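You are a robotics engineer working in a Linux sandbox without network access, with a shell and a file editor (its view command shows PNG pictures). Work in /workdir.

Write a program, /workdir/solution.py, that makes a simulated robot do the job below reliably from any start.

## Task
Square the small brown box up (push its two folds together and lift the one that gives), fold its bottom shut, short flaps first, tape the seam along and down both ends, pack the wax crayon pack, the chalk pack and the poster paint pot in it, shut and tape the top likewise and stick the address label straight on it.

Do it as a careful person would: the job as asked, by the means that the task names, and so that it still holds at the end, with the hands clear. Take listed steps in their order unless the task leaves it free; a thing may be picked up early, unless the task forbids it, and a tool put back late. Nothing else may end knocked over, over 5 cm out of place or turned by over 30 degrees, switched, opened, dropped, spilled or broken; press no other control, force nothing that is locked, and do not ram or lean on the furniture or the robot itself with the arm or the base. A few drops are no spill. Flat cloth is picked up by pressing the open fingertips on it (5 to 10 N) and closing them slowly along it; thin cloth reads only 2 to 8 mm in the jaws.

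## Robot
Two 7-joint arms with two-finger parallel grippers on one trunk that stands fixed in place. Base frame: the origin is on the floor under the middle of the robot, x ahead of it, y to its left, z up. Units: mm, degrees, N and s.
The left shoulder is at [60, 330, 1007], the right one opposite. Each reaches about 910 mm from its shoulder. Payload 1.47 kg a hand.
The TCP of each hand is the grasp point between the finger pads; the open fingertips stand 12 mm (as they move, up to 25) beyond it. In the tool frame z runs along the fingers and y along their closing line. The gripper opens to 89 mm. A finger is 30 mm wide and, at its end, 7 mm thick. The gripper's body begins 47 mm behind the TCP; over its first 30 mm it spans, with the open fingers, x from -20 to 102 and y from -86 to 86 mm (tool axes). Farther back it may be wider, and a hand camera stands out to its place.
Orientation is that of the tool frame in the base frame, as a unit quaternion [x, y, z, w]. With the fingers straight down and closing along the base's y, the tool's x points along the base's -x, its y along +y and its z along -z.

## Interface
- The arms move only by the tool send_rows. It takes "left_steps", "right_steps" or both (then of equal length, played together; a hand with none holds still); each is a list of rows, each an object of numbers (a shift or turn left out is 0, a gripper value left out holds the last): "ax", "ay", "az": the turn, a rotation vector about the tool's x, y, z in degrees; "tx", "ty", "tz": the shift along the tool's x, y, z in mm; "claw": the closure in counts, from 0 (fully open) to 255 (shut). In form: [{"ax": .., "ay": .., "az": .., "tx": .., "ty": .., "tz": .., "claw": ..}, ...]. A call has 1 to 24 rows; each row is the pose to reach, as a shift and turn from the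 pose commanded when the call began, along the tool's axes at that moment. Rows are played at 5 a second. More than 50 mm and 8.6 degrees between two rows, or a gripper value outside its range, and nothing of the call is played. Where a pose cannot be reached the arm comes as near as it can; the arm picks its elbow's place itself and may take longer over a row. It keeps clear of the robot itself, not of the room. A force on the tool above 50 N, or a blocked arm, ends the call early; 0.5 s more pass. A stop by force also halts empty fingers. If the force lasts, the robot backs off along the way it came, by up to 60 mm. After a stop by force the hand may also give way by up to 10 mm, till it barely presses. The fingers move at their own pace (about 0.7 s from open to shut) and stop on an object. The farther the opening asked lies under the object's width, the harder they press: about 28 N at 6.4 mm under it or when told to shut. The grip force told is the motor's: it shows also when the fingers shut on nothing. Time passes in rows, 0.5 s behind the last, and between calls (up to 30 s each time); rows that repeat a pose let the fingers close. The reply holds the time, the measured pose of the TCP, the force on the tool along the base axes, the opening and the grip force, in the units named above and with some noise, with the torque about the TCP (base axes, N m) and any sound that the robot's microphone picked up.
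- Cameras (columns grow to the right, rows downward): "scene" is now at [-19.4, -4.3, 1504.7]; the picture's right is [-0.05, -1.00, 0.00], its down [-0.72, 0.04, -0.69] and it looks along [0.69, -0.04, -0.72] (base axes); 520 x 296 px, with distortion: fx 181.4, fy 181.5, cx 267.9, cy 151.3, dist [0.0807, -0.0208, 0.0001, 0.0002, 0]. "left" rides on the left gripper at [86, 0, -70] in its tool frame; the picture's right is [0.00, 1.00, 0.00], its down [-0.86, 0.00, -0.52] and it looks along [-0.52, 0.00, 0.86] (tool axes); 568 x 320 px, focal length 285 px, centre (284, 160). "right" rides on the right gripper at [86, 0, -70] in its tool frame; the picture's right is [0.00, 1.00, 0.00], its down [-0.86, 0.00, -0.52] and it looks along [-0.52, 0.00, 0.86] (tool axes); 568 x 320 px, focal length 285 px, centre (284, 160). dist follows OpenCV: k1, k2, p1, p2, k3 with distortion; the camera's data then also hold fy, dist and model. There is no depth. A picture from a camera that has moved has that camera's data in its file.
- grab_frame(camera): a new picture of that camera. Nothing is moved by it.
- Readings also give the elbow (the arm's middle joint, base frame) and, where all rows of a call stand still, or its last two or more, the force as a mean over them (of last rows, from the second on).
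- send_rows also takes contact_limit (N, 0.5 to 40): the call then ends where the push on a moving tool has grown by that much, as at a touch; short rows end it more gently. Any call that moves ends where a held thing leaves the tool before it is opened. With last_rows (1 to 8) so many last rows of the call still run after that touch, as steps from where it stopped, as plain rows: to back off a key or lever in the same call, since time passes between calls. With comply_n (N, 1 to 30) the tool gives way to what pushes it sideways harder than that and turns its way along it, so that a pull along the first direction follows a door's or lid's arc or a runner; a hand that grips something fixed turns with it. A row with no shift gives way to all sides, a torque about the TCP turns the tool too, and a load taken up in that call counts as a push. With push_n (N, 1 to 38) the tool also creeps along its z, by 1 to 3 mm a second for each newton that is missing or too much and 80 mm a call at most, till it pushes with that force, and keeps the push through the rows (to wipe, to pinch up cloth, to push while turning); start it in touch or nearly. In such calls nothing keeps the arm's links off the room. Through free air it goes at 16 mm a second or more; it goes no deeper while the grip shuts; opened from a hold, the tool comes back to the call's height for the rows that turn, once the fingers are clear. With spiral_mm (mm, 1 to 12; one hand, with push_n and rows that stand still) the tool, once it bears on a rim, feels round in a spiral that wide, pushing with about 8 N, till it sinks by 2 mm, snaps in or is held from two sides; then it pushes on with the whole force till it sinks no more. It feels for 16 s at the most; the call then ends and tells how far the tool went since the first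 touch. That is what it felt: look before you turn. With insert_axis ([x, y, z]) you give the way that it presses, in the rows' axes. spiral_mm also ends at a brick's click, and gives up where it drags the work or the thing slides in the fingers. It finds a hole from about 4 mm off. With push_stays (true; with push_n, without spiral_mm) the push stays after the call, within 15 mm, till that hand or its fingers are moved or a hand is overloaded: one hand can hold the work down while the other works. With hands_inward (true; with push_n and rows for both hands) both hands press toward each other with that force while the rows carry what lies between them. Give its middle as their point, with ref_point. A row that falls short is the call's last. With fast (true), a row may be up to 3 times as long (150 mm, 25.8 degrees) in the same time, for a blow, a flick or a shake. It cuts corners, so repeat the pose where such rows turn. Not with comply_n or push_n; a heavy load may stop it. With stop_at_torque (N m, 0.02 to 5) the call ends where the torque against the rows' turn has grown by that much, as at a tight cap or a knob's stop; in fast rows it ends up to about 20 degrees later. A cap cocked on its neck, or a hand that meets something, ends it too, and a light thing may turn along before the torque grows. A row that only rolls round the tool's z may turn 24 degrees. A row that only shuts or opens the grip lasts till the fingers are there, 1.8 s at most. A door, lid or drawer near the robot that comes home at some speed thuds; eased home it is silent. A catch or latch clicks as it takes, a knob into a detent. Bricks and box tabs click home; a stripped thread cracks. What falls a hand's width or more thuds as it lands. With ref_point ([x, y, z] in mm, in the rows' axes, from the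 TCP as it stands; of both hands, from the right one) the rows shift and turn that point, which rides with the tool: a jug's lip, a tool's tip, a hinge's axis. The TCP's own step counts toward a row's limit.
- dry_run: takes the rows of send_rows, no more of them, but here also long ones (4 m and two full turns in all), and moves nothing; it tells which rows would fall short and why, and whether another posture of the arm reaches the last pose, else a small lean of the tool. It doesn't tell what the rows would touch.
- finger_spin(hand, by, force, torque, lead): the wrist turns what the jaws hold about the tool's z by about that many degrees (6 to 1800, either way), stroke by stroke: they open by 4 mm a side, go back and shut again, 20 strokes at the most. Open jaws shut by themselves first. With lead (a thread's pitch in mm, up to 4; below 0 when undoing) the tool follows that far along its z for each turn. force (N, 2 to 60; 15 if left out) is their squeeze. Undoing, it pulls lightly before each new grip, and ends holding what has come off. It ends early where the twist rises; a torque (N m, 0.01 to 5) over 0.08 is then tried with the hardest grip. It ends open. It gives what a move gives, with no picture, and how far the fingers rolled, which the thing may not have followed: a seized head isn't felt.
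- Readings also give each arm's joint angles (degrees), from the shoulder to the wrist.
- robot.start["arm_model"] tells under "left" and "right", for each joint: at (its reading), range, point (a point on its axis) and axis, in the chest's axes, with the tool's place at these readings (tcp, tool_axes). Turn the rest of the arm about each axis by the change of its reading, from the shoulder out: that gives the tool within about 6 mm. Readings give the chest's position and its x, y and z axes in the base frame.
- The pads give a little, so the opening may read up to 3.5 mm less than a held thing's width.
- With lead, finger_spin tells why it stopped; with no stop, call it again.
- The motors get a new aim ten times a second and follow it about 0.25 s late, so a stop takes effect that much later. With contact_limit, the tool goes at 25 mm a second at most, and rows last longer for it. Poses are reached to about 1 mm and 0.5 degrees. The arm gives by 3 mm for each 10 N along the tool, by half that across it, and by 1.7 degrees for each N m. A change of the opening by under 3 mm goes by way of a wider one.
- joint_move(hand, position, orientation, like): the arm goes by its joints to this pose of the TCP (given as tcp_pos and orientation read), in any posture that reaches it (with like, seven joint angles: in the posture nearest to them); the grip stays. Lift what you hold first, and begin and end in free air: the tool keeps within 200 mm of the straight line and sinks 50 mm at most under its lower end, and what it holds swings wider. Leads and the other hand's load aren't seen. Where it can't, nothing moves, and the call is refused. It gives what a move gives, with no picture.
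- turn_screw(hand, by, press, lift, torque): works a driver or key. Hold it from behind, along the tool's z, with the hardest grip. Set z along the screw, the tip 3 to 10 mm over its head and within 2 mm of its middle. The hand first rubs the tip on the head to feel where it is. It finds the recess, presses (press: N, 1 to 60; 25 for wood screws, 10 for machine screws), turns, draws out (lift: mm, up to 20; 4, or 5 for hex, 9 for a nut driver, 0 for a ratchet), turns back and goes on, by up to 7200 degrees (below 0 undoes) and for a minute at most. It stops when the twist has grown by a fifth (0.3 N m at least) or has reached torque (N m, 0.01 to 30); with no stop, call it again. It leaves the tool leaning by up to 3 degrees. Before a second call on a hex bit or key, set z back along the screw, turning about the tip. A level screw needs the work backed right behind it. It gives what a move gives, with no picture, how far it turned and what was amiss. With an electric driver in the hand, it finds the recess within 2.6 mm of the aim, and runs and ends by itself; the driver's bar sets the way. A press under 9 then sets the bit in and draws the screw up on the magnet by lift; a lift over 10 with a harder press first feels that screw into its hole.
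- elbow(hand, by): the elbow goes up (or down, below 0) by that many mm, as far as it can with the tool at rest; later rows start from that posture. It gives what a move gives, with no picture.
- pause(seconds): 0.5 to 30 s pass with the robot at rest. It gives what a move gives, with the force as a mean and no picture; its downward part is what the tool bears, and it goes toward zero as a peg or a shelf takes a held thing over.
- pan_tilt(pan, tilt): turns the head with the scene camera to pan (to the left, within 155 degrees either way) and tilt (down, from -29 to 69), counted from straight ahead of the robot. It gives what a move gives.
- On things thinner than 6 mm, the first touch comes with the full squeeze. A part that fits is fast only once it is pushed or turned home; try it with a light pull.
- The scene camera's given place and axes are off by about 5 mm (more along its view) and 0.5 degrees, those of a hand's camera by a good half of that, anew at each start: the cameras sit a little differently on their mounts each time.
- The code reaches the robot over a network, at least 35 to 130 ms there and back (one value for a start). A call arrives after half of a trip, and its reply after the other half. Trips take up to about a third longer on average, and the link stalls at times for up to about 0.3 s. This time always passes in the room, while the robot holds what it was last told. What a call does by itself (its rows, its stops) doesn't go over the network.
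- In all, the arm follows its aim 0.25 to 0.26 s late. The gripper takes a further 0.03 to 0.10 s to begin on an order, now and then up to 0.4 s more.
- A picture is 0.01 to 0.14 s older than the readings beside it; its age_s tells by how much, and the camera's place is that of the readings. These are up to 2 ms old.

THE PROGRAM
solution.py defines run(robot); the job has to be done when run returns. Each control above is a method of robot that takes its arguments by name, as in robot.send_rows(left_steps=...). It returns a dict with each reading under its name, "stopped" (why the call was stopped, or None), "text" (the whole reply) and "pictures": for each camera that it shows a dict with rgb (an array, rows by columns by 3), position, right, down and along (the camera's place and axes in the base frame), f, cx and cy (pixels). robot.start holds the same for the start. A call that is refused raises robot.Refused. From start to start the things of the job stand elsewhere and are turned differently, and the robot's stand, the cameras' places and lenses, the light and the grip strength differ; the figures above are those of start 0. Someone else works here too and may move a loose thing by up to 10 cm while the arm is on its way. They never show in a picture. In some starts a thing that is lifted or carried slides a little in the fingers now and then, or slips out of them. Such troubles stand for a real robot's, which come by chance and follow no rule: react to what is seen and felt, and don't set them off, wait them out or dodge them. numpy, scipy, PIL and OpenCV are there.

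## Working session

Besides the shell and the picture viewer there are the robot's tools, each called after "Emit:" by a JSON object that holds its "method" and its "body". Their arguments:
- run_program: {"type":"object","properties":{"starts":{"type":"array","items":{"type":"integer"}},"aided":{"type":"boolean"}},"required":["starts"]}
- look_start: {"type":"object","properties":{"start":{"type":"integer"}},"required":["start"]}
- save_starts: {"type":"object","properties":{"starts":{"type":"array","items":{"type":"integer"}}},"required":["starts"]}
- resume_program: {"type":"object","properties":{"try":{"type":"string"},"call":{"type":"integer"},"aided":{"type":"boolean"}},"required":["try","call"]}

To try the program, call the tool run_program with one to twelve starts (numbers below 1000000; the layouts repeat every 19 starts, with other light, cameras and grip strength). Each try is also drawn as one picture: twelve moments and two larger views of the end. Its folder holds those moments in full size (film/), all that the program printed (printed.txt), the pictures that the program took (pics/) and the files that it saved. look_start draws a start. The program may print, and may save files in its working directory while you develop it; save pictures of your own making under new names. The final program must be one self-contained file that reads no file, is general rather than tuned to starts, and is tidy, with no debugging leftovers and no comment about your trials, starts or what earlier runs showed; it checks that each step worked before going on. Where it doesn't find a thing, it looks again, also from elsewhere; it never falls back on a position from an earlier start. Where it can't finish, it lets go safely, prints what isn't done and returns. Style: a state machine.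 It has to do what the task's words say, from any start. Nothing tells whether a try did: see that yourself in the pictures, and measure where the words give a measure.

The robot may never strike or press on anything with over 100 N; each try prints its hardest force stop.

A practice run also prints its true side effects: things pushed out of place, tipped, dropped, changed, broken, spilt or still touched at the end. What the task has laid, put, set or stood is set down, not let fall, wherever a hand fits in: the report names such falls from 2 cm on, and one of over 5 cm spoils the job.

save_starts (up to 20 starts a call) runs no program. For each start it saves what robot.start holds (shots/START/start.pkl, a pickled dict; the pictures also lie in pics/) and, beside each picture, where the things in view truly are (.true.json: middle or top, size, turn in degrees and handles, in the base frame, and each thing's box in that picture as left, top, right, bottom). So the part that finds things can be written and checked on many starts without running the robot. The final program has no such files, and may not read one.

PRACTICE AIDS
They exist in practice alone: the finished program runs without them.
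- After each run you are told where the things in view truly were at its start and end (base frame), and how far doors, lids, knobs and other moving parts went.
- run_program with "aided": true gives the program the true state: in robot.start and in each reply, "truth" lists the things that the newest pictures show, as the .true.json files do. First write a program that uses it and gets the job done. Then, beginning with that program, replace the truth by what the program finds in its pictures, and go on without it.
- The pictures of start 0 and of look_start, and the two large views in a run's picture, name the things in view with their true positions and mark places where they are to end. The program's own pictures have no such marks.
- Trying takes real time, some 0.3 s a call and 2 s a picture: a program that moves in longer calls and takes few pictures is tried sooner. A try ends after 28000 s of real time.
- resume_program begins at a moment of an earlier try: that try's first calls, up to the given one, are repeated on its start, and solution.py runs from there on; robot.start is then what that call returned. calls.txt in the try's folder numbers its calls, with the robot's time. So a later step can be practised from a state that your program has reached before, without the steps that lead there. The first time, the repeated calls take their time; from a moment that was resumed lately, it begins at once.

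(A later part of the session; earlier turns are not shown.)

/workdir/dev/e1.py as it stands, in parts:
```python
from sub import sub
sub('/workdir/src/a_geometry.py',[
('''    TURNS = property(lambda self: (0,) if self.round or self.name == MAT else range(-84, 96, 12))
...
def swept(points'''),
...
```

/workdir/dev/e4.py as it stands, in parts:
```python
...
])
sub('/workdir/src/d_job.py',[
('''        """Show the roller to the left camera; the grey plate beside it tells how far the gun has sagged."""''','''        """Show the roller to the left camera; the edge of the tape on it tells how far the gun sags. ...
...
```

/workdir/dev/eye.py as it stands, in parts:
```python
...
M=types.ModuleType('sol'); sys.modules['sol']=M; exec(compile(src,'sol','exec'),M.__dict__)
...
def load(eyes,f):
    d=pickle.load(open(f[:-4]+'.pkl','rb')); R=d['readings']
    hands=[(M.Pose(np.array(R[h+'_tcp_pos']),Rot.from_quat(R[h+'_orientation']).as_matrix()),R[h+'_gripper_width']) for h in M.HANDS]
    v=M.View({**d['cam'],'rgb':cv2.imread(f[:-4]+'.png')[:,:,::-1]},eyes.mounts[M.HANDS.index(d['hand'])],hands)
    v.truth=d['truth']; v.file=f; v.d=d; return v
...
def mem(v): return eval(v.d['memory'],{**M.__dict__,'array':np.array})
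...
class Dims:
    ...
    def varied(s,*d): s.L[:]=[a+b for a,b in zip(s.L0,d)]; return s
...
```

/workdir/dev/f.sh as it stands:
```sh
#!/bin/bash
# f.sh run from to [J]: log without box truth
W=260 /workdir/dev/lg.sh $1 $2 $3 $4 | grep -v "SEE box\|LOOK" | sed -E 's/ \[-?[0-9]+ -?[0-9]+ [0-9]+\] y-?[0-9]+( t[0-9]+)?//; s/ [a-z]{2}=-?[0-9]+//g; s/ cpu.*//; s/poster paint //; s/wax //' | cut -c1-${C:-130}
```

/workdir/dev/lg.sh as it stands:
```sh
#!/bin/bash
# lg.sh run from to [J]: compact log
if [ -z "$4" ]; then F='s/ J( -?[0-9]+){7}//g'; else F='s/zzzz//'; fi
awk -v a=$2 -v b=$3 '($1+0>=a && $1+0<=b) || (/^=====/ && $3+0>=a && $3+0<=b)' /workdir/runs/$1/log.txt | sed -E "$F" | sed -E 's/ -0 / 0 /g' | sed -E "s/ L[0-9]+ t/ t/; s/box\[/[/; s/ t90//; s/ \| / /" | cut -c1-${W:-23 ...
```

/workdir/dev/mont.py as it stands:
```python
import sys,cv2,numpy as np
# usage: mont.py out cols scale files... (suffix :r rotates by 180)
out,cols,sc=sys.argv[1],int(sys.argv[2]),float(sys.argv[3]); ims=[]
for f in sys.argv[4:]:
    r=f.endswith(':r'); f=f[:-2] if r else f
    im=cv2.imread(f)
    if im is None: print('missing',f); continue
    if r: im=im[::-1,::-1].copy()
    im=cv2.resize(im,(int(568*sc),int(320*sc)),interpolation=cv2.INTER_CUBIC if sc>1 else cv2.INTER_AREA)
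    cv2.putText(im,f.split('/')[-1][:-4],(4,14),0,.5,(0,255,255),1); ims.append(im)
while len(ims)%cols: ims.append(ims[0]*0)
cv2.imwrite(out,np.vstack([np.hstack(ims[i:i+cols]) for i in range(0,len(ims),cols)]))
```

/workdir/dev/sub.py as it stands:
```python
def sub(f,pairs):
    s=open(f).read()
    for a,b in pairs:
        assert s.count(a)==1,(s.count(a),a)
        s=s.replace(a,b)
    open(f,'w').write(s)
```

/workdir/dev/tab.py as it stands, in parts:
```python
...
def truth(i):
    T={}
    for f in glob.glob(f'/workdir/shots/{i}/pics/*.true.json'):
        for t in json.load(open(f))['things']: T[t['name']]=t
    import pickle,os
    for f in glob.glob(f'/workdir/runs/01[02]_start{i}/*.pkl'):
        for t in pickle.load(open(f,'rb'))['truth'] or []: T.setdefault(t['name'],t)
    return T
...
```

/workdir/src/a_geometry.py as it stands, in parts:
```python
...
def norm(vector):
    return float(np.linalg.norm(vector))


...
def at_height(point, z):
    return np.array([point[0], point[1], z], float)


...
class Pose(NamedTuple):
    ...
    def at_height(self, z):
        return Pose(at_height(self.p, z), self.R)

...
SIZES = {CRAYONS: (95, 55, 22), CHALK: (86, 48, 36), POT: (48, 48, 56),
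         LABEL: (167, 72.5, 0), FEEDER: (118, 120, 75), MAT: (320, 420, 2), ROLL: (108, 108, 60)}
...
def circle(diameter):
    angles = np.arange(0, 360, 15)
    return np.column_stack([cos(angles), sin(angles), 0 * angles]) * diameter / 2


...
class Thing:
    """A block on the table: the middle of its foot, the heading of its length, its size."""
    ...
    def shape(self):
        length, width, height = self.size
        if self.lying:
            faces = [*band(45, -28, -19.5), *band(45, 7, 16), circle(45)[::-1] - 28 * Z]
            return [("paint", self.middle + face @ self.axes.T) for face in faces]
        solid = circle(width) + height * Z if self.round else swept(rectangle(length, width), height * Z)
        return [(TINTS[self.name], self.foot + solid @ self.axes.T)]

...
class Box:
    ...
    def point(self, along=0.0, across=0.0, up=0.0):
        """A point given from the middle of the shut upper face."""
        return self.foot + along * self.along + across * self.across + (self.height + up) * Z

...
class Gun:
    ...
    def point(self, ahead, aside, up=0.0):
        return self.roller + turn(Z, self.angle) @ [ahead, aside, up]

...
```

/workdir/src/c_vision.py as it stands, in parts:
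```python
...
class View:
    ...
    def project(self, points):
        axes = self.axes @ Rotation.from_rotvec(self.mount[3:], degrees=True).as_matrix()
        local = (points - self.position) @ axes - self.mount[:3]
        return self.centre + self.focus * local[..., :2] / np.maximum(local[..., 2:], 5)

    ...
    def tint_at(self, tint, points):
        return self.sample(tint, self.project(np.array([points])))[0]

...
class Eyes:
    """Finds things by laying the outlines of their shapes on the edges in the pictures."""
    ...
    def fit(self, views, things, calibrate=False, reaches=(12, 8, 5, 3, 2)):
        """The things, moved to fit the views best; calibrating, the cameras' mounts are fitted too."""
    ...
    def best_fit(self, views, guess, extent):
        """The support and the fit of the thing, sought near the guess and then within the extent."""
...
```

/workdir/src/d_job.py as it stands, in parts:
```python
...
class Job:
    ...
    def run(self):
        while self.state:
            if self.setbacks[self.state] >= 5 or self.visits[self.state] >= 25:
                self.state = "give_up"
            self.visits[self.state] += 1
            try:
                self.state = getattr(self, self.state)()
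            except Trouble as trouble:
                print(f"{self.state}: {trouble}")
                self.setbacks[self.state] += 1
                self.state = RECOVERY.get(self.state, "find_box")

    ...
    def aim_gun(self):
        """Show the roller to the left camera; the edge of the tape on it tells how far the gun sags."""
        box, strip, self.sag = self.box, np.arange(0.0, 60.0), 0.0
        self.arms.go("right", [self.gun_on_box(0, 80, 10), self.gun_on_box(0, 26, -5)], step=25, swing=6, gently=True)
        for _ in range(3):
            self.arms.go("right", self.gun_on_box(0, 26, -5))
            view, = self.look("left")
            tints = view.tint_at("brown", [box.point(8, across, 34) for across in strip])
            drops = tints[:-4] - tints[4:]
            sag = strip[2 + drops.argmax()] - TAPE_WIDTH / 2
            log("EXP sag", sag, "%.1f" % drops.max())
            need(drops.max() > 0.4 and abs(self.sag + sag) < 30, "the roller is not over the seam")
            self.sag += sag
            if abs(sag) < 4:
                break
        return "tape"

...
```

Emit:
{"method": "run_program", "body": {"starts": [133,135,136,138,139,140,141,143], "aided": true}}

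```text
start 133: the program ran to its end; ended at 1152 s after 556 calls; force stops 0; side effects: none; picture: runs/075_start133/film.png
truly, at the start (base frame, mm): wax crayon pack middle [578.0, 16.0, 741.0], turned -89.0 degrees; small brown box inside top [649.0, -185.0, 810.0], turned -94.0 degrees; chalk pack middle [627.0, 155.0, 748.0], turned 70.0 degrees; poster paint pot middle [742.0, 216.0, 758.0], turned -159.0 degrees; address label middle [848.0, 35.0, 805.0], turned -92.0 degrees; small brown box front bottom flap middle [605.0, -181.0, 734.0], turned to 0.0 degrees (shut 90.0, open 0.0); small brown box left bottom flap middle [611.0, -147.0, 740.0], turned to 0.0 degrees (shut 90.0, open 0.0); small brown box back bottom flap middle [593.0, -331.0, 743.0], turned to 0.0 degrees (shut 90.0, open 0.0); small brown box left wall middle [696.0, -153.0, 740.0], turned to 2.0 degrees (shut 90.0, open 0.0); small brown box back wall middle [682.0, -338.0, 743.0], turned to 178.0 degrees (shut 90.0, open 0.0)
truly, at the end (base frame, mm): small brown box middle [661.0, -153.0, 784.0], turned -33.0 degrees; chalk pack middle [578.0, -203.0, 779.0], turned 86.0 degrees; poster paint pot middle [656.0, -242.0, 767.0], turned -67.0 degrees; address label middle [848.0, 35.0, 805.0], turned -92.0 degrees; small brown box back top flap middle [590.0, -253.0, 858.0], turned to 52.5 degrees (shut 90.0, open 0.0); red tape gun middle [597.0, -505.0, 759.0], turned -3.0 degrees; small brown box back wall middle [573.0, -279.0, 784.0], turned to 88.4 degrees (shut 90.0, open 0.0); small brown box right top flap middle [679.0, -255.0, 832.0], turned to 88.4 degrees (shut 90.0, open 0.0); small brown box left top flap middle [555.0, -176.0, 832.0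], turned to 88.4 degrees (shut 90.0, open 0.0); small brown box front top flap middle [644.0, -178.0, 858.0], turned to 52.6 degrees (shut 90.0, open 0.0); small yellow t-shirt middle [731.0, 560.0, 737.0]; small brown box left wall middle [524.0, -154.0, 784.0], turned to 91.6 degrees (shut 90.0, open 0.0); small brown box right bottom flap middle [679.0, -255.0, 737.0], turned to 89.7 degrees (shut 90.0, open 0.0)
truly, parts that move: small brown box front bottom flap turns from 90 (shut) to 0 (open) degrees: 0 at the start, -0.2 to 90.3 on the way, 90 at the end; small brown box left bottom flap turns from 90 (shut) to 0 (open) degrees: 0 at the start, 0 to 96.9 on the way, 89.7 at the end; small brown box back bottom flap turns from 90 (shut) to 0 (open) degrees: 0 at the start, -1.9 to 90.3 on the way, 90 at the end; small brown box left wall turns from 90 (shut) to 0 (open) degrees: 2 at the start, 2 to 132.9 on the way, 91.6 at the end; small brown box back wall turns from 90 (shut) to 0 (open) degrees: 178 at the start, 47.1 to 178 on the way, 88.4 at the end; small brown box back top flap turns from 90 (shut) to 0 (open) degrees: 0 at the start, -24.7 to 90.3 on the way, 52.5 at the end; small brown box front top flap turns from 90 (shut) to 0 (open) degrees: 0 at the start, -27.6 to 90.3 on the way, 52.6 at the end; small brown box left top flap turns from 90 (shut) to 0 (open) degrees: 0 at the start, 0 to 97 on the way, 88.4 at the end
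@408 aim_gun: the roller is not over the seam
@437 aim_gun: the roller is not over the seam
@466 aim_gun: the roller is not over the seam
@495 aim_gun: the roller is not over the seam
@524 aim_gun: the roller is not over the seam
Not done: shut and tape the top; stick the label on
END None 556

start 135: the program ran to its end; ended at 583 s after 269 calls; force stops 0; side effects: parcel gun on the floor; picture: runs/075_start135/film.png
truly, at the start (base frame, mm): small brown box middle [696.0, -184.0, 734.0], turned -85.0 degrees; wax crayon pack middle [560.0, -35.0, 742.0], turned 94.0 degrees; small brown box inside top [652.0, -188.0, 810.0], turned -85.0 degrees; chalk pack middle [580.0, 71.0, 748.0], turned 134.0 degrees; poster paint pot middle [569.0, 198.0, 758.0], turned -113.0 degrees; address label middle [858.0, 16.0, 805.0], turned -108.0 degrees; small brown box back bottom flap middle [621.0, -341.0, 743.0], turned to 0.0 degrees (shut 90.0, open 0.0); small brown box front bottom flap middle [608.0, -192.0, 734.0], turned to 0.0 degrees (shut 90.0, open 0.0); small brown box left bottom flap middle [609.0, -157.0, 740.0], turned to 0.0 degrees (shut 90.0, open 0.0); small brown box back wall middle [709.0, -334.0, 743.0], turned to 178.0 degrees (shut 90.0, open 0.0); small brown box left wall middle [693.0, -149.0, 740.0], turned to 2.0 degrees (shut 90.0, open 0.0); small brown box back top flap middle [798.0, -326.0, 743.0], turned to 0.0 degrees (shut 90.0, open 0.0); small brown box front top flap middle [785.0, -177.0, 734.0], turned to 0.0 degrees (shut 90.0, open 0.0); small brown box left top flap middle [778.0, -142.0, 740.0], turned to 0.0 degrees (shut 90.0, open 0.0)
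truly, at the end (base frame, mm): small brown box middle [584.0, -285.0, 858.0], turned -29.0 degrees; wax crayon pack middle [559.0, -26.0, 742.0], turned 99.0 degrees; small brown box inside top [622.0, -218.0, 903.0], turned -29.0 degrees; chalk pack middle [580.0, 71.0, 748.0], turned 134.0 degrees; poster paint pot middle [569.0, 198.0, 758.0], turned -113.0 degrees; address label middle [858.0, 16.0, 805.0], turned -108.0 degrees; small brown box front bottom flap middle [599.0, -258.0, 933.0], turned to 52.0 degrees (shut 90.0, open 0.0); small brown box right bottom flap middle [686.0, -254.0, 907.0], turned to 87.1 degrees (shut 90.0, open 0.0); small brown box left bottom flap middle [558.0, -182.0, 907.0], turned to 87.1 degrees (shut 90.0, open 0.0); small brown box back bottom flap middle [645.0, -177.0, 933.0], turned to 51.8 degrees (shut 90.0, open 0.0); small brown box front top flap middle [584.0, -284.0, 770.0], turned to 0.5 degrees (shut 90.0, open 0.0); small brown box right wall middle [720.0, -273.0, 858.0], turned to 89.9 degrees (shut 90.0, open 0.0); small brown box left wall middle [525.0, -163.0, 858.0], turned to 89.9 degrees (shut 90.0, open 0.0); small brown box right top flap middle [719.0, -273.0, 774.0], turned to 0.0 degrees (shut 90.0, open 0.0); small brown box back wall middle [660.0, -151.0, 858.0], turned to 90.1 degrees (shut 90.0, open 0.0); small yellow t-shirt middle [731.0, 560.0, 737.0]
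truly, parts that move: small brown box back bottom flap turns from 90 (shut) to 0 (open) degrees: 0 at the start, -1.9 to 90.3 on the way, 51.8 at the end; small brown box front bottom flap turns from 90 (shut) to 0 (open) degrees: 0 at the start, 0 to 90.3 on the way, 52 at the end; small brown box left bottom flap turns from 90 (shut) to 0 (open) degrees: 0 at the start, 0 to 101.2 on the way, 87.1 at the end; small brown box back wall turns from 90 (shut) to 0 (open) degrees: 178 at the start, 47.3 to 178 on the way, 90.1 at the end; small brown box left wall turns from 90 (shut) to 0 (open) degrees: 2 at the start, 2 to 132.7 on the way, 89.9 at the end; small brown box back top flap turns from 90 (shut) to 0 (open) degrees: 0 at the start, -0.1 to 1.8 on the way, 0.9 at the end; small brown box front top flap turns from 90 (shut) to 0 (open) degrees: 0 at the start, -0.7 to 2.3 on the way, 0.5 at the end; small brown box left top flap turns from 90 (shut) to 0 (open) degrees: 0 at the start, 0 to 0 on the way, -0 at the end
@120 aim_gun: the roller is not over the seam
@149 aim_gun: the roller is not over the seam
@178 aim_gun: the roller is not over the seam
@207 aim_gun: the roller is not over the seam
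@236 aim_gun: the roller is not over the seam
Not done: shut and tape the bottom; pack the wax crayon pack; pack the chalk pack; pack the poster paint pot; shut and tape the top; stick the label on
END None 269

start 136: the program ran to its end; ended at 595 s after 269 calls; force stops 0; side effects: parcel gun on the floor; picture: runs/075_start136/film.png
truly, at the start (base frame, mm): small brown box middle [642.0, -189.0, 734.0], turned -89.0 degrees; wax crayon pack middle [640.0, 253.0, 741.0], turned 77.0 degrees; small brown box inside top [598.0, -190.0, 810.0], turned -89.0 degrees; chalk pack middle [619.0, 123.0, 748.0], turned -59.0 degrees; poster paint pot middle [714.0, -24.0, 758.0], turned 130.0 degrees; address label middle [843.0, 58.0, 805.0], turned -90.0 degrees; small brown box left bottom flap middle [557.0, -155.0, 740.0], turned to 0.0 degrees (shut 90.0, open 0.0); small brown box front bottom flap middle [554.0, -191.0, 734.0], turned to 0.0 degrees (shut 90.0, open 0.0); small brown box back bottom flap middle [556.0, -340.0, 743.0], turned to 0.0 degrees (shut 90.0, open 0.0); small brown box left wall middle [642.0, -154.0, 740.0], turned to 2.0 degrees (shut 90.0, open 0.0); small brown box back wall middle [645.0, -339.0, 743.0], turned to 178.0 degrees (shut 90.0, open 0.0)
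truly, at the end (base frame, mm): small brown box middle [562.0, -271.0, 858.0], turned -34.0 degrees; wax crayon pack middle [640.0, 253.0, 741.0], turned 77.0 degrees; small brown box inside top [605.0, -207.0, 903.0], turned -34.0 degrees; chalk pack middle [619.0, 123.0, 748.0], turned -59.0 degrees; poster paint pot middle [714.0, -24.0, 758.0], turned 130.0 degrees; address label middle [843.0, 58.0, 805.0], turned -90.0 degrees; small brown box front bottom flap middle [579.0, -246.0, 933.0], turned to 51.9 degrees (shut 90.0, open 0.0); small brown box right bottom flap middle [666.0, -248.0, 907.0], turned to 87.2 degrees (shut 90.0, open 0.0); small brown box right wall middle [698.0, -269.0, 858.0], turned to 89.8 degrees (shut 90.0, open 0.0); small brown box left bottom flap middle [544.0, -166.0, 907.0], turned to 87.2 degrees (shut 90.0, open 0.0); small brown box back bottom flap middle [631.0, -168.0, 933.0], turned to 51.9 degrees (shut 90.0, open 0.0); small brown box front top flap middle [562.0, -271.0, 770.0], turned to 0.0 degrees (shut 90.0, open 0.0); small brown box left wall middle [512.0, -145.0, 858.0], turned to 89.8 degrees (shut 90.0, open 0.0); small brown box right top flap middle [698.0, -270.0, 774.0], turned to 0.0 degrees (shut 90.0, open 0.0); small brown box back wall middle [648.0, -143.0, 858.0], turned to 90.2 degrees (shut 90.0, open 0.0); small yellow t-shirt middle [731.0, 560.0, 737.0]
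truly, parts that move: small brown box left bottom flap turns from 90 (shut) to 0 (open) degrees: 0 at the start, 0 to 97.7 on the way, 87.2 at the end; small brown box front bottom flap turns from 90 (shut) to 0 (open) degrees: 0 at the start, 0 to 90.3 on the way, 51.9 at the end; small brown box back bottom flap turns from 90 (shut) to 0 (open) degrees: 0 at the start, -1.9 to 90.3 on the way, 51.9 at the end; small brown box left wall turns from 90 (shut) to 0 (open) degrees: 2 at the start, 2 to 132.6 on the way, 89.8 at the end; small brown box back wall turns from 90 (shut) to 0 (open) degrees: 178 at the start, 47.4 to 178 on the way, 90.2 at the end; small brown box back top flap turns from 90 (shut) to 0 (open) degrees: 0 at the start, -0.3 to 1.8 on the way, 1.2 at the end; small brown box left top flap turns from 90 (shut) to 0 (open) degrees: 0 at the start, 0 to 0 on the way, -0 at the end; small brown box front top flap turns from 90 (shut) to 0 (open) degrees: 0 at the start, -0.7 to 1.9 on the way, 0 at the end
@120 aim_gun: the roller is not over the seam
@149 aim_gun: the roller is not over the seam
@178 aim_gun: the roller is not over the seam
@207 aim_gun: the roller is not over the seam
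@236 aim_gun: the roller is not over the seam
Not done: shut and tape the bottom; pack the wax crayon pack; pack the chalk pack; pack the poster paint pot; shut and tape the top; stick the label on
END None 269

start 138: the program ran to its end; ended at 1106 s after 520 calls; force stops 0; side effects: none; picture: runs/075_start138/film.png
truly, at the start (base frame, mm): wax crayon pack middle [602.0, 27.0, 741.0], turned 25.0 degrees; small brown box inside top [676.0, -171.0, 810.0], turned -122.0 degrees; chalk pack middle [625.0, 203.0, 748.0], turned -165.0 degrees; poster paint pot middle [777.0, 191.0, 758.0], turned -68.0 degrees; address label middle [797.0, 54.0, 805.0], turned -80.0 degrees; small brown box back bottom flap middle [559.0, -275.0, 743.0], turned to 0.0 degrees (shut 90.0, open 0.0); small brown box right bottom flap middle [544.0, -307.0, 736.0], turned to -0.0 degrees (shut 90.0, open 0.0); small brown box front bottom flap middle [638.0, -148.0, 734.0], turned to 0.0 degrees (shut 90.0, open 0.0); small brown box back wall middle [635.0, -322.0, 743.0], turned to 178.0 degrees (shut 90.0, open 0.0); small brown box left bottom flap middle [660.0, -120.0, 740.0], turned to 0.0 degrees (shut 90.0, open 0.0)
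truly, at the end (base frame, mm): small brown box middle [665.0, -158.0, 784.0], turned -34.0 degrees; address label middle [646.0, -193.0, 837.0], turned -124.0 degrees; label feeder middle [797.0, 54.0, 767.0], turned -80.0 degrees; small brown box back top flap middle [597.0, -252.0, 835.0], turned to 89.9 degrees (shut 90.0, open 0.0); small brown box back wall middle [576.0, -284.0, 784.0], turned to 88.7 degrees (shut 90.0, open 0.0); small brown box left top flap middle [559.0, -181.0, 831.0], turned to 89.9 degrees (shut 90.0, open 0.0); small brown box front top flap middle [643.0, -190.0, 835.0], turned to 90.2 degrees (shut 90.0, open 0.0); small brown box left wall middle [527.0, -159.0, 784.0], turned to 91.3 degrees (shut 90.0, open 0.0); small brown box right wall middle [713.0, -284.0, 784.0], turned to 91.3 degrees (shut 90.0, open 0.0); red tape gun middle [755.0, -558.0, 759.0], turned 21.0 degrees
truly, parts that move: small brown box back bottom flap turns from 90 (shut) to 0 (open) degrees: 0 at the start, -1.9 to 90.3 on the way, 90 at the end; small brown box right bottom flap turns from 90 (shut) to 0 (open) degrees: -0 at the start, -0 to 98.4 on the way, 89.7 at the end; small brown box front bottom flap turns from 90 (shut) to 0 (open) degrees: 0 at the start, -0.7 to 90.3 on the way, 90 at the end; small brown box back wall turns from 90 (shut) to 0 (open) degrees: 178 at the start, 46.4 to 178 on the way, 88.7 at the end; small brown box left bottom flap turns from 90 (shut) to 0 (open) degrees: 0 at the start, 0 to 96.8 on the way, 89.7 at the end; small brown box back top flap turns from 90 (shut) to 0 (open) degrees: 0 at the start, -25.8 to 90.3 on the way, 89.9 at the end; small brown box left wall turns from 90 (shut) to 0 (open) degrees: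 2 at the start, 2 to 133.6 on the way, 91.3 at the end; small brown box front top flap turns from 90 (shut) to 0 (open) degrees: 0 at the start, -27.1 to 90.3 on the way, 90.2 at the end
END None 520

start 139: the program ran to its end; ended at 993 s after 503 calls; force stops 0; side effects: none; picture: runs/075_start139/film.png
truly, at the start (base frame, mm): small brown box middle [650.0, -237.0, 734.0], turned -88.0 degrees; wax crayon pack middle [640.0, 20.0, 741.0], turned -79.0 degrees; small brown box inside top [605.0, -238.0, 810.0], turned -88.0 degrees; chalk pack middle [605.0, 132.0, 748.0], turned -140.0 degrees; poster paint pot middle [592.0, 230.0, 758.0], turned -124.0 degrees; address label middle [803.0, 42.0, 805.0], turned -78.0 degrees; small brown box left bottom flap middle [564.0, -205.0, 740.0], turned to 0.0 degrees (shut 90.0, open 0.0); small brown box front bottom flap middle [561.0, -240.0, 734.0], turned to 0.0 degrees (shut 90.0, open 0.0); label feeder middle [804.0, 43.0, 767.0], turned -78.0 degrees; small brown box left wall middle [649.0, -202.0, 740.0], turned to 2.0 degrees (shut 90.0, open 0.0); small brown box back bottom flap middle [566.0, -390.0, 743.0], turned to 0.0 degrees (shut 90.0, open 0.0); small brown box back wall middle [655.0, -387.0, 743.0], turned to 178.0 degrees (shut 90.0, open 0.0); small brown box left top flap middle [734.0, -199.0, 740.0], turned to 0.0 degrees (shut 90.0, open 0.0)
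truly, at the end (base frame, mm): small brown box middle [678.0, -178.0, 784.0], turned -37.0 degrees; wax crayon pack middle [594.0, -225.0, 750.0], turned 83.0 degrees; chalk pack middle [591.0, -223.0, 779.0], turned -97.0 degrees; poster paint pot middle [555.0, -22.0, 758.0], turned -120.0 degrees; address label middle [803.0, 42.0, 805.0], turned -78.0 degrees; small brown box back top flap middle [579.0, -304.0, 873.0], turned to -9.7 degrees (shut 90.0, open 0.0); small brown box back wall middle [582.0, -299.0, 784.0], turned to 88.6 degrees (shut 90.0, open 0.0); small brown box right top flap middle [720.0, -305.0, 869.0], turned to 0.0 degrees (shut 90.0, open 0.0); small brown box left top flap middle [547.0, -176.0, 868.0], turned to 12.5 degrees (shut 90.0, open 0.0); red tape gun middle [682.0, -530.0, 759.0], turned 12.0 degrees; small brown box right wall middle [719.0, -305.0, 784.0], turned to 91.4 degrees (shut 90.0, open 0.0); small brown box front top flap middle [682.0, -172.0, 872.0], turned to -11.3 degrees (shut 90.0, open 0.0); small yellow t-shirt middle [731.0, 560.0, 737.0]; small brown box left wall middle [540.0, -171.0, 784.0], turned to 91.4 degrees (shut 90.0, open 0.0); small brown box right bottom flap middle [690.0, -282.0, 738.0], turned to 89.8 degrees (shut 90.0, open 0.0)
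truly, parts that move: small brown box left bottom flap turns from 90 (shut) to 0 (open) degrees: 0 at the start, 0 to 99.2 on the way, 89.8 at the end; small brown box front bottom flap turns from 90 (shut) to 0 (open) degrees: 0 at the start, 0 to 90.3 on the way, 90.1 at the end; small brown box left wall turns from 90 (shut) to 0 (open) degrees: 2 at the start, 2 to 131.9 on the way, 91.4 at the end; small brown box back bottom flap turns from 90 (shut) to 0 (open) degrees: 0 at the start, -2 to 90.3 on the way, 90.1 at the end; small brown box back wall turns from 90 (shut) to 0 (open) degrees: 178 at the start, 48.1 to 178 on the way, 88.6 at the end; small brown box left top flap turns from 90 (shut) to 0 (open) degrees: 0 at the start, 0 to 36.1 on the way, 12.5 at the end; small brown box back top flap turns from 90 (shut) to 0 (open) degrees: 0 at the start, -25.6 to 3.9 on the way, -9.7 at the end; small brown box front top flap turns from 90 (shut) to 0 (open) degrees: 0 at the start, -28.7 to 2.1 on the way, -11.3 at the end
@368 fetch: the poster paint pot is no longer where it was
@396 fetch: the poster paint pot is no longer where it was
@422 fetch: the poster paint pot is no longer where it was
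@448 fetch: the poster paint pot is no longer where it was
@476 fetch: the poster paint pot is no longer where it was
Not done: pack the poster paint pot; shut and tape the top; stick the label on
END None 503

start 140: the program ran to its end; ended at 1284 s after 592 calls; force stops 0; side effects: none; picture: runs/075_start140/film.png
truly, at the start (base frame, mm): wax crayon pack middle [692.0, 10.0, 741.0], turned -84.0 degrees; small brown box inside top [620.0, -199.0, 810.0], turned -80.0 degrees; chalk pack middle [654.0, 100.0, 748.0], turned 76.0 degrees; poster paint pot middle [763.0, 204.0, 758.0], turned 111.0 degrees; address label middle [875.0, 45.0, 805.0], turned -94.0 degrees; small brown box back bottom flap middle [603.0, -355.0, 743.0], turned to 0.0 degrees (shut 90.0, open 0.0); small brown box front bottom flap middle [577.0, -207.0, 734.0], turned to 0.0 degrees (shut 90.0, open 0.0); small brown box left bottom flap middle [575.0, -172.0, 740.0], turned to 0.0 degrees (shut 90.0, open 0.0); small brown box back wall middle [690.0, -339.0, 743.0], turned to 178.0 degrees (shut 90.0, open 0.0); small brown box left wall middle [658.0, -157.0, 740.0], turned to 2.0 degrees (shut 90.0, open 0.0); small brown box back top flap middle [778.0, -324.0, 743.0], turned to 0.0 degrees (shut 90.0, open 0.0); small brown box front top flap middle [752.0, -176.0, 734.0], turned to 0.0 degrees (shut 90.0, open 0.0); small brown box left top flap middle [742.0, -142.0, 740.0], turned to 0.0 degrees (shut 90.0, open 0.0); small yellow t-shirt middle [781.0, 560.0, 737.0]
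truly, at the end (base frame, mm): small brown box middle [685.0, -157.0, 784.0], turned -35.0 degrees; chalk pack middle [599.0, -206.0, 779.0], turned -95.0 degrees; poster paint pot middle [677.0, -248.0, 767.0], turned -142.0 degrees; address label middle [875.0, 45.0, 805.0], turned -94.0 degrees; small brown box back top flap middle [609.0, -254.0, 858.0], turned to 52.8 degrees (shut 90.0, open 0.0); red tape gun middle [589.0, -512.0, 759.0], turned 5.0 degrees; small brown box back wall middle [592.0, -279.0, 784.0], turned to 87.7 degrees (shut 90.0, open 0.0); small brown box right top flap middle [700.0, -259.0, 832.0], turned to 88.7 degrees (shut 90.0, open 0.0); small brown box left top flap middle [577.0, -177.0, 832.0], turned to 88.7 degrees (shut 90.0, open 0.0); small brown box front top flap middle [668.0, -182.0, 858.0], turned to 52.8 degrees (shut 90.0, open 0.0); small brown box left wall middle [547.0, -154.0, 784.0], turned to 92.3 degrees (shut 90.0, open 0.0); small yellow t-shirt middle [781.0, 560.0, 737.0]
truly, parts that move: small brown box back bottom flap turns from 90 (shut) to 0 (open) degrees: 0 at the start, -2 to 90.3 on the way, 90 at the end; small brown box front bottom flap turns from 90 (shut) to 0 (open) degrees: 0 at the start, 0 to 90.3 on the way, 90 at the end; small brown box left bottom flap turns from 90 (shut) to 0 (open) degrees: 0 at the start, 0 to 97.7 on the way, 89.7 at the end; small brown box back wall turns from 90 (shut) to 0 (open) degrees: 178 at the start, 46.8 to 178 on the way, 87.7 at the end; small brown box left wall turns from 90 (shut) to 0 (open) degrees: 2 at the start, 2 to 133.2 on the way, 92.3 at the end; small brown box back top flap turns from 90 (shut) to 0 (open) degrees: 0 at the start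, -27.8 to 90.3 on the way, 52.8 at the end; small brown box front top flap turns from 90 (shut) to 0 (open) degrees: 0 at the start, -22.2 to 90.3 on the way, 52.8 at the end; small brown box left top flap turns from 90 (shut) to 0 (open) degrees: 0 at the start, 0 to 98.2 on the way, 88.7 at the end
@444 aim_gun: the roller is not over the seam
@473 aim_gun: the roller is not over the seam
@502 aim_gun: the roller is not over the seam
@531 aim_gun: the roller is not over the seam
@560 aim_gun: the roller is not over the seam
Not done: shut and tape the top; stick the label on
END None 592

start 141: the program ran to its end; ended at 1250 s after 582 calls; force stops 0; side effects: none; picture: runs/075_start141/film.png
truly, at the start (base frame, mm): wax crayon pack middle [585.0, 63.0, 741.0], turned 53.0 degrees; small brown box inside top [632.0, -191.0, 810.0], turned -99.0 degrees; chalk pack middle [708.0, 87.0, 748.0], turned 180.0 degrees; poster paint pot middle [683.0, 223.0, 758.0], turned 171.0 degrees; address label middle [838.0, 50.0, 805.0], turned -92.0 degrees; small brown box back bottom flap middle [565.0, -332.0, 743.0], turned to 0.0 degrees (shut 90.0, open 0.0); small brown box front bottom flap middle [588.0, -184.0, 734.0], turned to 0.0 degrees (shut 90.0, open 0.0); small brown box left bottom flap middle [598.0, -150.0, 740.0], turned to 0.0 degrees (shut 90.0, open 0.0); small brown box back wall middle [652.0, -346.0, 743.0], turned to 178.0 degrees (shut 90.0, open 0.0); small brown box left wall middle [681.0, -164.0, 740.0], turned to 2.0 degrees (shut 90.0, open 0.0); small brown box back top flap middle [740.0, -360.0, 743.0], turned to 0.0 degrees (shut 90.0, open 0.0); small brown box front top flap middle [764.0,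 -212.0, 734.0], turned to 0.0 degrees (shut 90.0, open 0.0); small brown box left top flap middle [765.0, -177.0, 740.0], turned to 0.0 degrees (shut 90.0, open 0.0); small yellow t-shirt middle [731.0, 560.0, 737.0]
truly, at the end (base frame, mm): small brown box middle [658.0, -158.0, 784.0], turned -34.0 degrees; chalk pack middle [577.0, -207.0, 779.0], turned 85.0 degrees; poster paint pot middle [655.0, -248.0, 767.0], turned -92.0 degrees; address label middle [838.0, 50.0, 805.0], turned -92.0 degrees; small brown box back top flap middle [588.0, -259.0, 859.0], turned to 51.9 degrees (shut 90.0, open 0.0); red tape gun middle [557.0, -495.0, 761.0], turned -3.0 degrees; small brown box back wall middle [571.0, -284.0, 784.0], turned to 89.8 degrees (shut 90.0, open 0.0); small brown box right top flap middle [675.0, -262.0, 833.0], turned to 87.3 degrees (shut 90.0, open 0.0); small brown box left top flap middle [553.0, -180.0, 833.0], turned to 87.3 degrees (shut 90.0, open 0.0); small brown box front top flap middle [641.0, -183.0, 859.0], turned to 52.0 degrees (shut 90.0, open 0.0); small brown box right wall middle [707.0, -284.0, 784.0], turned to 90.2 degrees (shut 90.0, open 0.0); small yellow t-shirt middle [731.0, 560.0, 737.0]; small brown box left wall middle [522.0, -158.0, 784.0], turned to 90.2 degrees (shut 90.0, open 0.0); small brown box right bottom flap middle [675.0, -262.0, 737.0], turned to 89.7 degrees (shut 90.0, open 0.0)
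truly, parts that move: small brown box back bottom flap turns from 90 (shut) to 0 (open) degrees: 0 at the start, -2.4 to 90.3 on the way, 90 at the end; small brown box front bottom flap turns from 90 (shut) to 0 (open) degrees: 0 at the start, 0 to 90.3 on the way, 90 at the end; small brown box left bottom flap turns from 90 (shut) to 0 (open) degrees: 0 at the start, 0 to 100.3 on the way, 89.7 at the end; small brown box back wall turns from 90 (shut) to 0 (open) degrees: 178 at the start, 46 to 178 on the way, 89.8 at the end; small brown box left wall turns from 90 (shut) to 0 (open) degrees: 2 at the start, 2 to 134 on the way, 90.2 at the end; small brown box back top flap turns from 90 (shut) to 0 (open) degrees: 0 at the start, -25.7 to 90.3 on the way, 51.9 at the end; small brown box front top flap turns from 90 (shut) to 0 (open) degrees: 0 at the start, -27.7 to 90.3 on the way, 52 at the end; small brown box left top flap turns from 90 (shut) to 0 (open) degrees: 0 at the start, 0 to 97.1 on the way, 87.3 at the end
@411 aim_gun: the roller is not over the seam
@440 aim_gun: the roller is not over the seam
@469 aim_gun: the roller is not over the seam
@494 take_gun: the gun slid in the fingers
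@521 aim_gun: the roller is not over the seam
@550 aim_gun: the roller is not over the seam
Not done: shut and tape the top; stick the label on
END None 582

start 143: the program ran to its end; ended at 1181 s after 558 calls; force stops 0; side effects: none; picture: runs/075_start143/film.png
truly, at the start (base frame, mm): small brown box middle [673.0, -185.0, 734.0], turned -90.0 degrees; wax crayon pack middle [663.0, 132.0, 741.0], turned -177.0 degrees; small brown box inside top [628.0, -185.0, 810.0], turned -90.0 degrees; chalk pack middle [573.0, 219.0, 748.0], turned -21.0 degrees; poster paint pot middle [577.0, 93.0, 758.0], turned -10.0 degrees; address label middle [803.0, 40.0, 805.0], turned -90.0 degrees; small brown box left bottom flap middle [588.0, -150.0, 740.0], turned to 0.0 degrees (shut 90.0, open 0.0); small brown box front bottom flap middle [584.0, -185.0, 734.0], turned to 0.0 degrees (shut 90.0, open 0.0); small brown box back bottom flap middle [584.0, -335.0, 743.0], turned to 0.0 degrees (shut 90.0, open 0.0); small brown box right bottom flap middle [588.0, -370.0, 736.0], turned to -0.0 degrees (shut 90.0, open 0.0); small brown box left wall middle [673.0, -150.0, 740.0], turned to 2.0 degrees (shut 90.0, open 0.0); small brown box back wall middle [673.0, -335.0, 743.0], turned to 178.0 degrees (shut 90.0, open 0.0); small brown box left top flap middle [758.0, -150.0, 740.0], turned to 0.0 degrees (shut 90.0, open 0.0); small brown box front top flap middle [762.0, -185.0, 734.0], turned to 0.0 degrees (shut 90.0, open 0.0); label feeder middle [804.0, 40.0, 767.0], turned -90.0 degrees
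truly, at the end (base frame, mm): small brown box middle [665.0, -162.0, 784.0], turned -34.0 degrees; chalk pack middle [577.0, -213.0, 779.0], turned -94.0 degrees; poster paint pot middle [658.0, -251.0, 767.0], turned 65.0 degrees; address label middle [803.0, 40.0, 805.0], turned -90.0 degrees; small brown box back top flap middle [592.0, -261.0, 858.0], turned to 52.8 degrees (shut 90.0, open 0.0); red tape gun middle [569.0, -498.0, 761.0], turned -12.0 degrees; small brown box back wall middle [575.0, -287.0, 784.0], turned to 87.8 degrees (shut 90.0, open 0.0); small brown box right top flap middle [682.0, -264.0, 832.0], turned to 88.7 degrees (shut 90.0, open 0.0); small brown box left top flap middle [558.0, -185.0, 832.0], turned to 88.7 degrees (shut 90.0, open 0.0); small brown box front top flap middle [648.0, -188.0, 858.0], turned to 52.8 degrees (shut 90.0, open 0.0); small yellow t-shirt middle [731.0, 560.0, 737.0]; small brown box left wall middle [527.0, -162.0, 784.0], turned to 92.2 degrees (shut 90.0, open 0.0); small brown box right bottom flap middle [682.0, -264.0, 737.0], turned to 89.7 degrees (shut 90.0, open 0.0)
truly, parts that move: small brown box left bottom flap turns from 90 (shut) to 0 (open) degrees: 0 at the start, 0 to 97.8 on the way, 89.7 at the end; small brown box front bottom flap turns from 90 (shut) to 0 (open) degrees: 0 at the start, -0.7 to 90.3 on the way, 90 at the end; small brown box back bottom flap turns from 90 (shut) to 0 (open) degrees: 0 at the start, -1.9 to 90.3 on the way, 90 at the end; small brown box right bottom flap turns from 90 (shut) to 0 (open) degrees: -0 at the start, -0 to 97.9 on the way, 89.7 at the end; small brown box left wall turns from 90 (shut) to 0 (open) degrees: 2 at the start, 2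 to 133.3 on the way, 92.2 at the end; small brown box back wall turns from 90 (shut) to 0 (open) degrees: 178 at the start, 46.7 to 178 on the way, 87.8 at the end; small brown box left top flap turns from 90 (shut) to 0 (open) degrees: 0 at the start, 0 to 97.8 on the way, 88.7 at the end; small brown box front top flap turns from 90 (shut) to 0 (open) degrees: 0 at the start, -27.3 to 90.3 on the way, 52.8 at the end
@410 aim_gun: the roller is not over the seam
@439 aim_gun: the roller is not over the seam
@468 aim_gun: the roller is not over the seam
@497 aim_gun: the roller is not over the seam
@526 aim_gun: the roller is not over the seam
Not done: shut and tape the top; stick the label on
END None 558
```

```bash
cd /workdir && for s in 133 135 136 138 139 140 141 143; do echo "$s: $(grep 'EXP sag' runs/075_start$s/log.txt | cut -c9- | tr '\n' ';')"; done; dev/py dev/mont.py m.png 3 0.8 $(ls runs/075_start133/v*aim_gun_l.png | sed -n '1p;3p') $(ls runs/075_start135/v*aim_gun_l.png | head -1) $(ls runs/075_start136/v*aim_gun_l.png | head -1) $(ls runs/075_start139/v36[5-9]*fetch_r.png | head -2); grep "SEE tape gun" runs/075_start136/log.txt | cut -c1-70 | awk 'NR%2==0'; dev/f.sh 075_start139 362 368 | grep SEE
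```

```text
133: 4.0 1.6;-2.0 1.6;33.0 3.0;33.0 3.2;33.0 3.0;33.0 3.2;33.0 3.0;
135: 33.0 1.2;33.0 1.2;33.0 1.2;33.0 1.2;33.0 1.2;
136: 33.0 1.3;32.0 1.3;33.0 1.2;33.0 1.3;33.0 1.3;
138: -1.0 1.3;2.0 1.5;
139: -1.0 2.5;
140: 0.0 1.8;32.0 3.5;33.0 3.5;33.0 3.5;33.0 3.5;33.0 3.5;
141: 6.0 2.9;1.0 2.6;32.0 3.4;31.0 3.3;32.0 3.3;32.0 3.3;32.0 3.2;
143: 5.0 1.5;-2.0 1.4;33.0 3.3;33.0 3.4;33.0 3.4;33.0 3.4;33.0 3.4;
96 SEE tape gun sup 0.95 740 -576 759 a9.5  err 0.1 -2.6 -0.5 cpu 0.0
107 SEE tape gun sup 0.95 681 -553 759 a9.4  err -0.1 -0.2 0.4 cpu 0.0
136 SEE tape gun sup 0.98 678 -552 759 a9.3  err -0.1 -0.1 0.3 cpu 0.0
165 SEE tape gun sup 0.97 677 -553 759 a9.2  err 0.5 0.1 0.2 cpu 0.0
194 SEE tape gun sup 0.96 682 -551 759 a9.8  err 0.1 -1.4 -0.2 cpu 0.0
223 SEE tape gun sup 0.97 680 -552 759 a9.1  err -0.2 -0.3 0.1 cpu 0.0
252 SEE tape gun sup 0.96 680 -554 759 a9.5  err 0.8 1.0 0.5 cpu 0.0
363 SEE pot sup 1.00 556 -21 758 a-2.5  err 0.6 0.5 0.0
368 SEE pot sup 0.67 558 -19 758 a-3.3  err 2.5 3.3 0.0
368 SEE pot sup 0.11 549 -36 754 a262.5  err -6.2 -14.4 0.0 BIG
```

View /workdir/m.png

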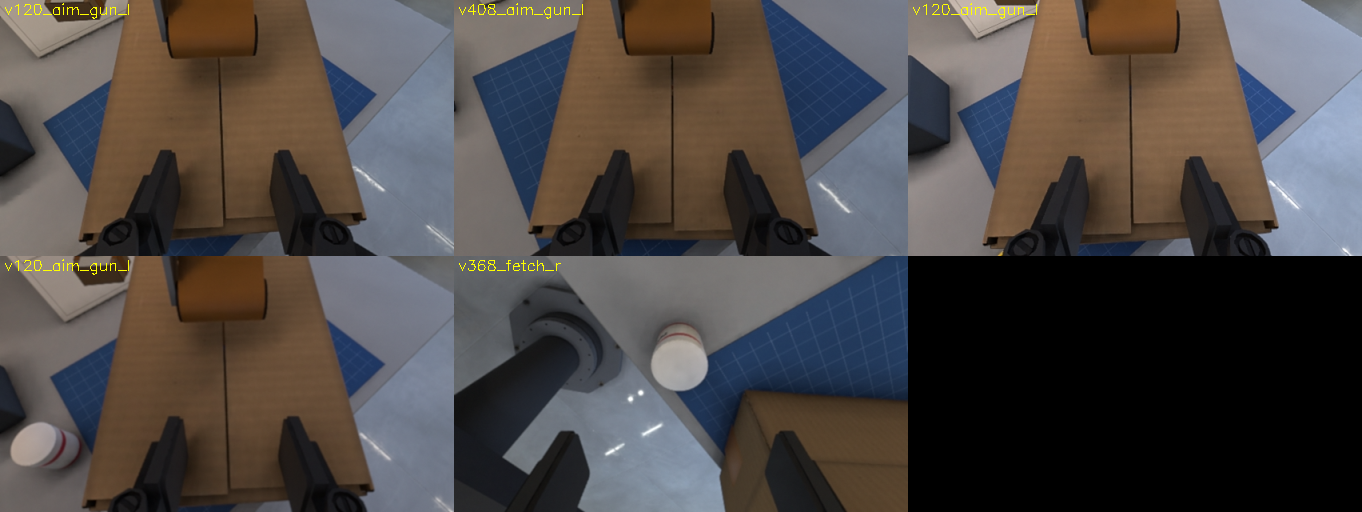

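```bash
cd /workdir && dev/f.sh 075_start136 260 266 | cut -c1-110; cat > dev/p4.py <<'EOF'
from eye import *
import re
old=M.Thing.shape
def lid(self):
    return [("white",self.foot+M.swept(M.circle(48)+44*Z,12*Z))] if self.round else old(self)
R={}
for f in sorted(glob.glob('/workdir/runs/0[67][59]_start*/v*_fetch_?.png')+glob.glob('/workdir/runs/075_start*/v*_find_goods_l.png')):
    e=M.Eyes(); v=load(e,f); m=mem(v); e.mounts[:]=m['mounts']; t=v.truth.get(M.POT); p=m['job']['plan']
    if not t or t['tilt']>5 or t['centre'][2]>762: continue
    if 'fetch' in f and not (p.good.name==M.POT and p.hand==v.d['hand']): continue
    g=M.Thing(M.POT,M.at_height(t['centre'],730),0,M.SIZES[M.POT]); px=v.project(g.top)
    if not (20<px[1]<(300 if 'fetch' in f else 195)): continue
    for n,s in (('disc',old),('lid',lid)):
        M.Thing.shape=s; sup,fit=e.best_fit([v],g.varied(4,-3,0),(30,30)); R.setdefault(('fetch' in f,n),[]).append((sup,M.norm(fit.foot-g.foot)))
np.set_printoptions(precision=2)
for k,a in R.items(): a=np.array(a); print(k,len(a),'sup',np.sort(a[:,0])[:6],'err',np.sort(a[:,1])[::-1][:5])
EOF
dev/py dev/p4.py
```

```text
260 t568 |r 552 -523 1034 F 0 1 -4 w22 |(l F 0 0 20)
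===== give_up 261
262 t580 |r 553 -523 775 F 0 0 -3 w22 |(l F -1 1 20) TOUCH
263 t580 |r 554 -521 778 F -2 4 5 w33 |(l F 0 0 19)
264 t585 |r 523 -564 1086 F -1 0 -4 w36 |(l F -1 1 19)
265 t587 |r 507 -473 1068 F 0 1 1 w34 |(l F 1 0 19) heard: thud, thud STOP stopped (right hand): the held thin
266 t588 |l 540 -171 932 F 0 -1 16 w65
(True, 'disc') 50 sup [0.58 0.6  0.61 0.61 0.62 0.62] err [6.41 5.98 5.82 5.66 5.14]
(True, 'lid') 50 sup [0.86 0.87 0.93 0.96 0.96 1.  ] err [2.96 2.09 2.02 1.93 1.86]
(False, 'disc') 48 sup [0.85 0.85 0.85 0.9  0.9  0.95] err [2.85 2.45 2.44 2.27 2.09]
(False, 'lid') 48 sup [0.95 1.   1.   1.   1.   1.  ] err [3.53 3.29 3.24 2.91 2.9 ]
```

```bash
cd /workdir && cat > dev/e5.py <<'EOF'
from sub import sub
sub('/workdir/src/a_geometry.py',[
('''circle(width) + height * Z if self.round''','''swept(circle(width) + height * Z, -12 * Z) if self.round'''),
])
sub('/workdir/src/d_job.py',[
('''np.arange(0.0, 60.0), 0.0''','''np.arange(0.0, 49.0), 0.0'''),
('''            drops = tints[:-4] - tints[4:]
''','''            drops = tints[:-4] - np.maximum(tints[4:], 0)
'''),
('''            if self.setbacks[self.state] >= 5 or self.visits[self.state] >= 25:
                self.state = "give_up"
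''','''            patience = 8 if self.arms.carrying else 5       # a load is first put away in the proper way
            if max(self.setbacks.values(), default=0) >= patience or self.visits[self.state] >= 5 * patience:
                self.state = "give_up"
'''),
])
EOF
dev/py dev/e5.py; cat > dev/p5.py <<'EOF'
from eye import *
for r in sorted(glob.glob('/workdir/runs/07[35]_start*')):
    o=[]
    for f in sorted(glob.glob(r+'/v*_aim_gun_l.png')):
        e=M.Eyes(); v=load(e,f); m=mem(v); e.mounts[:]=m['mounts']; box=m['job']['box']; strip=np.arange(0,49.)
        t=v.tint_at("brown",[box.point(8,a,34) for a in strip]); d=t[:-4]-np.maximum(t[4:],0); o.append('%d/%.1f'%(strip[2+d.argmax()]-24,d.max()))
    print(r[-3:],*o[::1 if len(o)<5 else 2])
EOF
dev/py dev/p5.py; dev/py dev/build.py
```

```text
110 1/2.3
133 4/1.6 2/1.4 4/1.5 3/1.3 6/1.4 3/1.7
135 -2/1.2 2/1.0 -2/1.1 1/1.0 1/1.1
136 -1/1.1 -1/1.2 0/1.2 -2/1.3 1/1.2
138 -1/1.3 2/1.5
139 -1/2.5
140 0/1.8 -2/2.4 2/1.6 1/1.9 0/1.6 -1/1.6
141 6/2.8 15/1.3 -2/1.6 0/2.6 0/1.3 -2/1.7
143 5/1.5 0/1.4 0/1.4 3/1.2 4/1.4 2/1.7
built 1942 lines
```

```bash
cd /workdir && dev/py dev/mont.py m.png 2 0.7 $(ls runs/075_start141/v*aim_gun_l.png | sed -n '1p;3p')
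```

```text
(no output)
```

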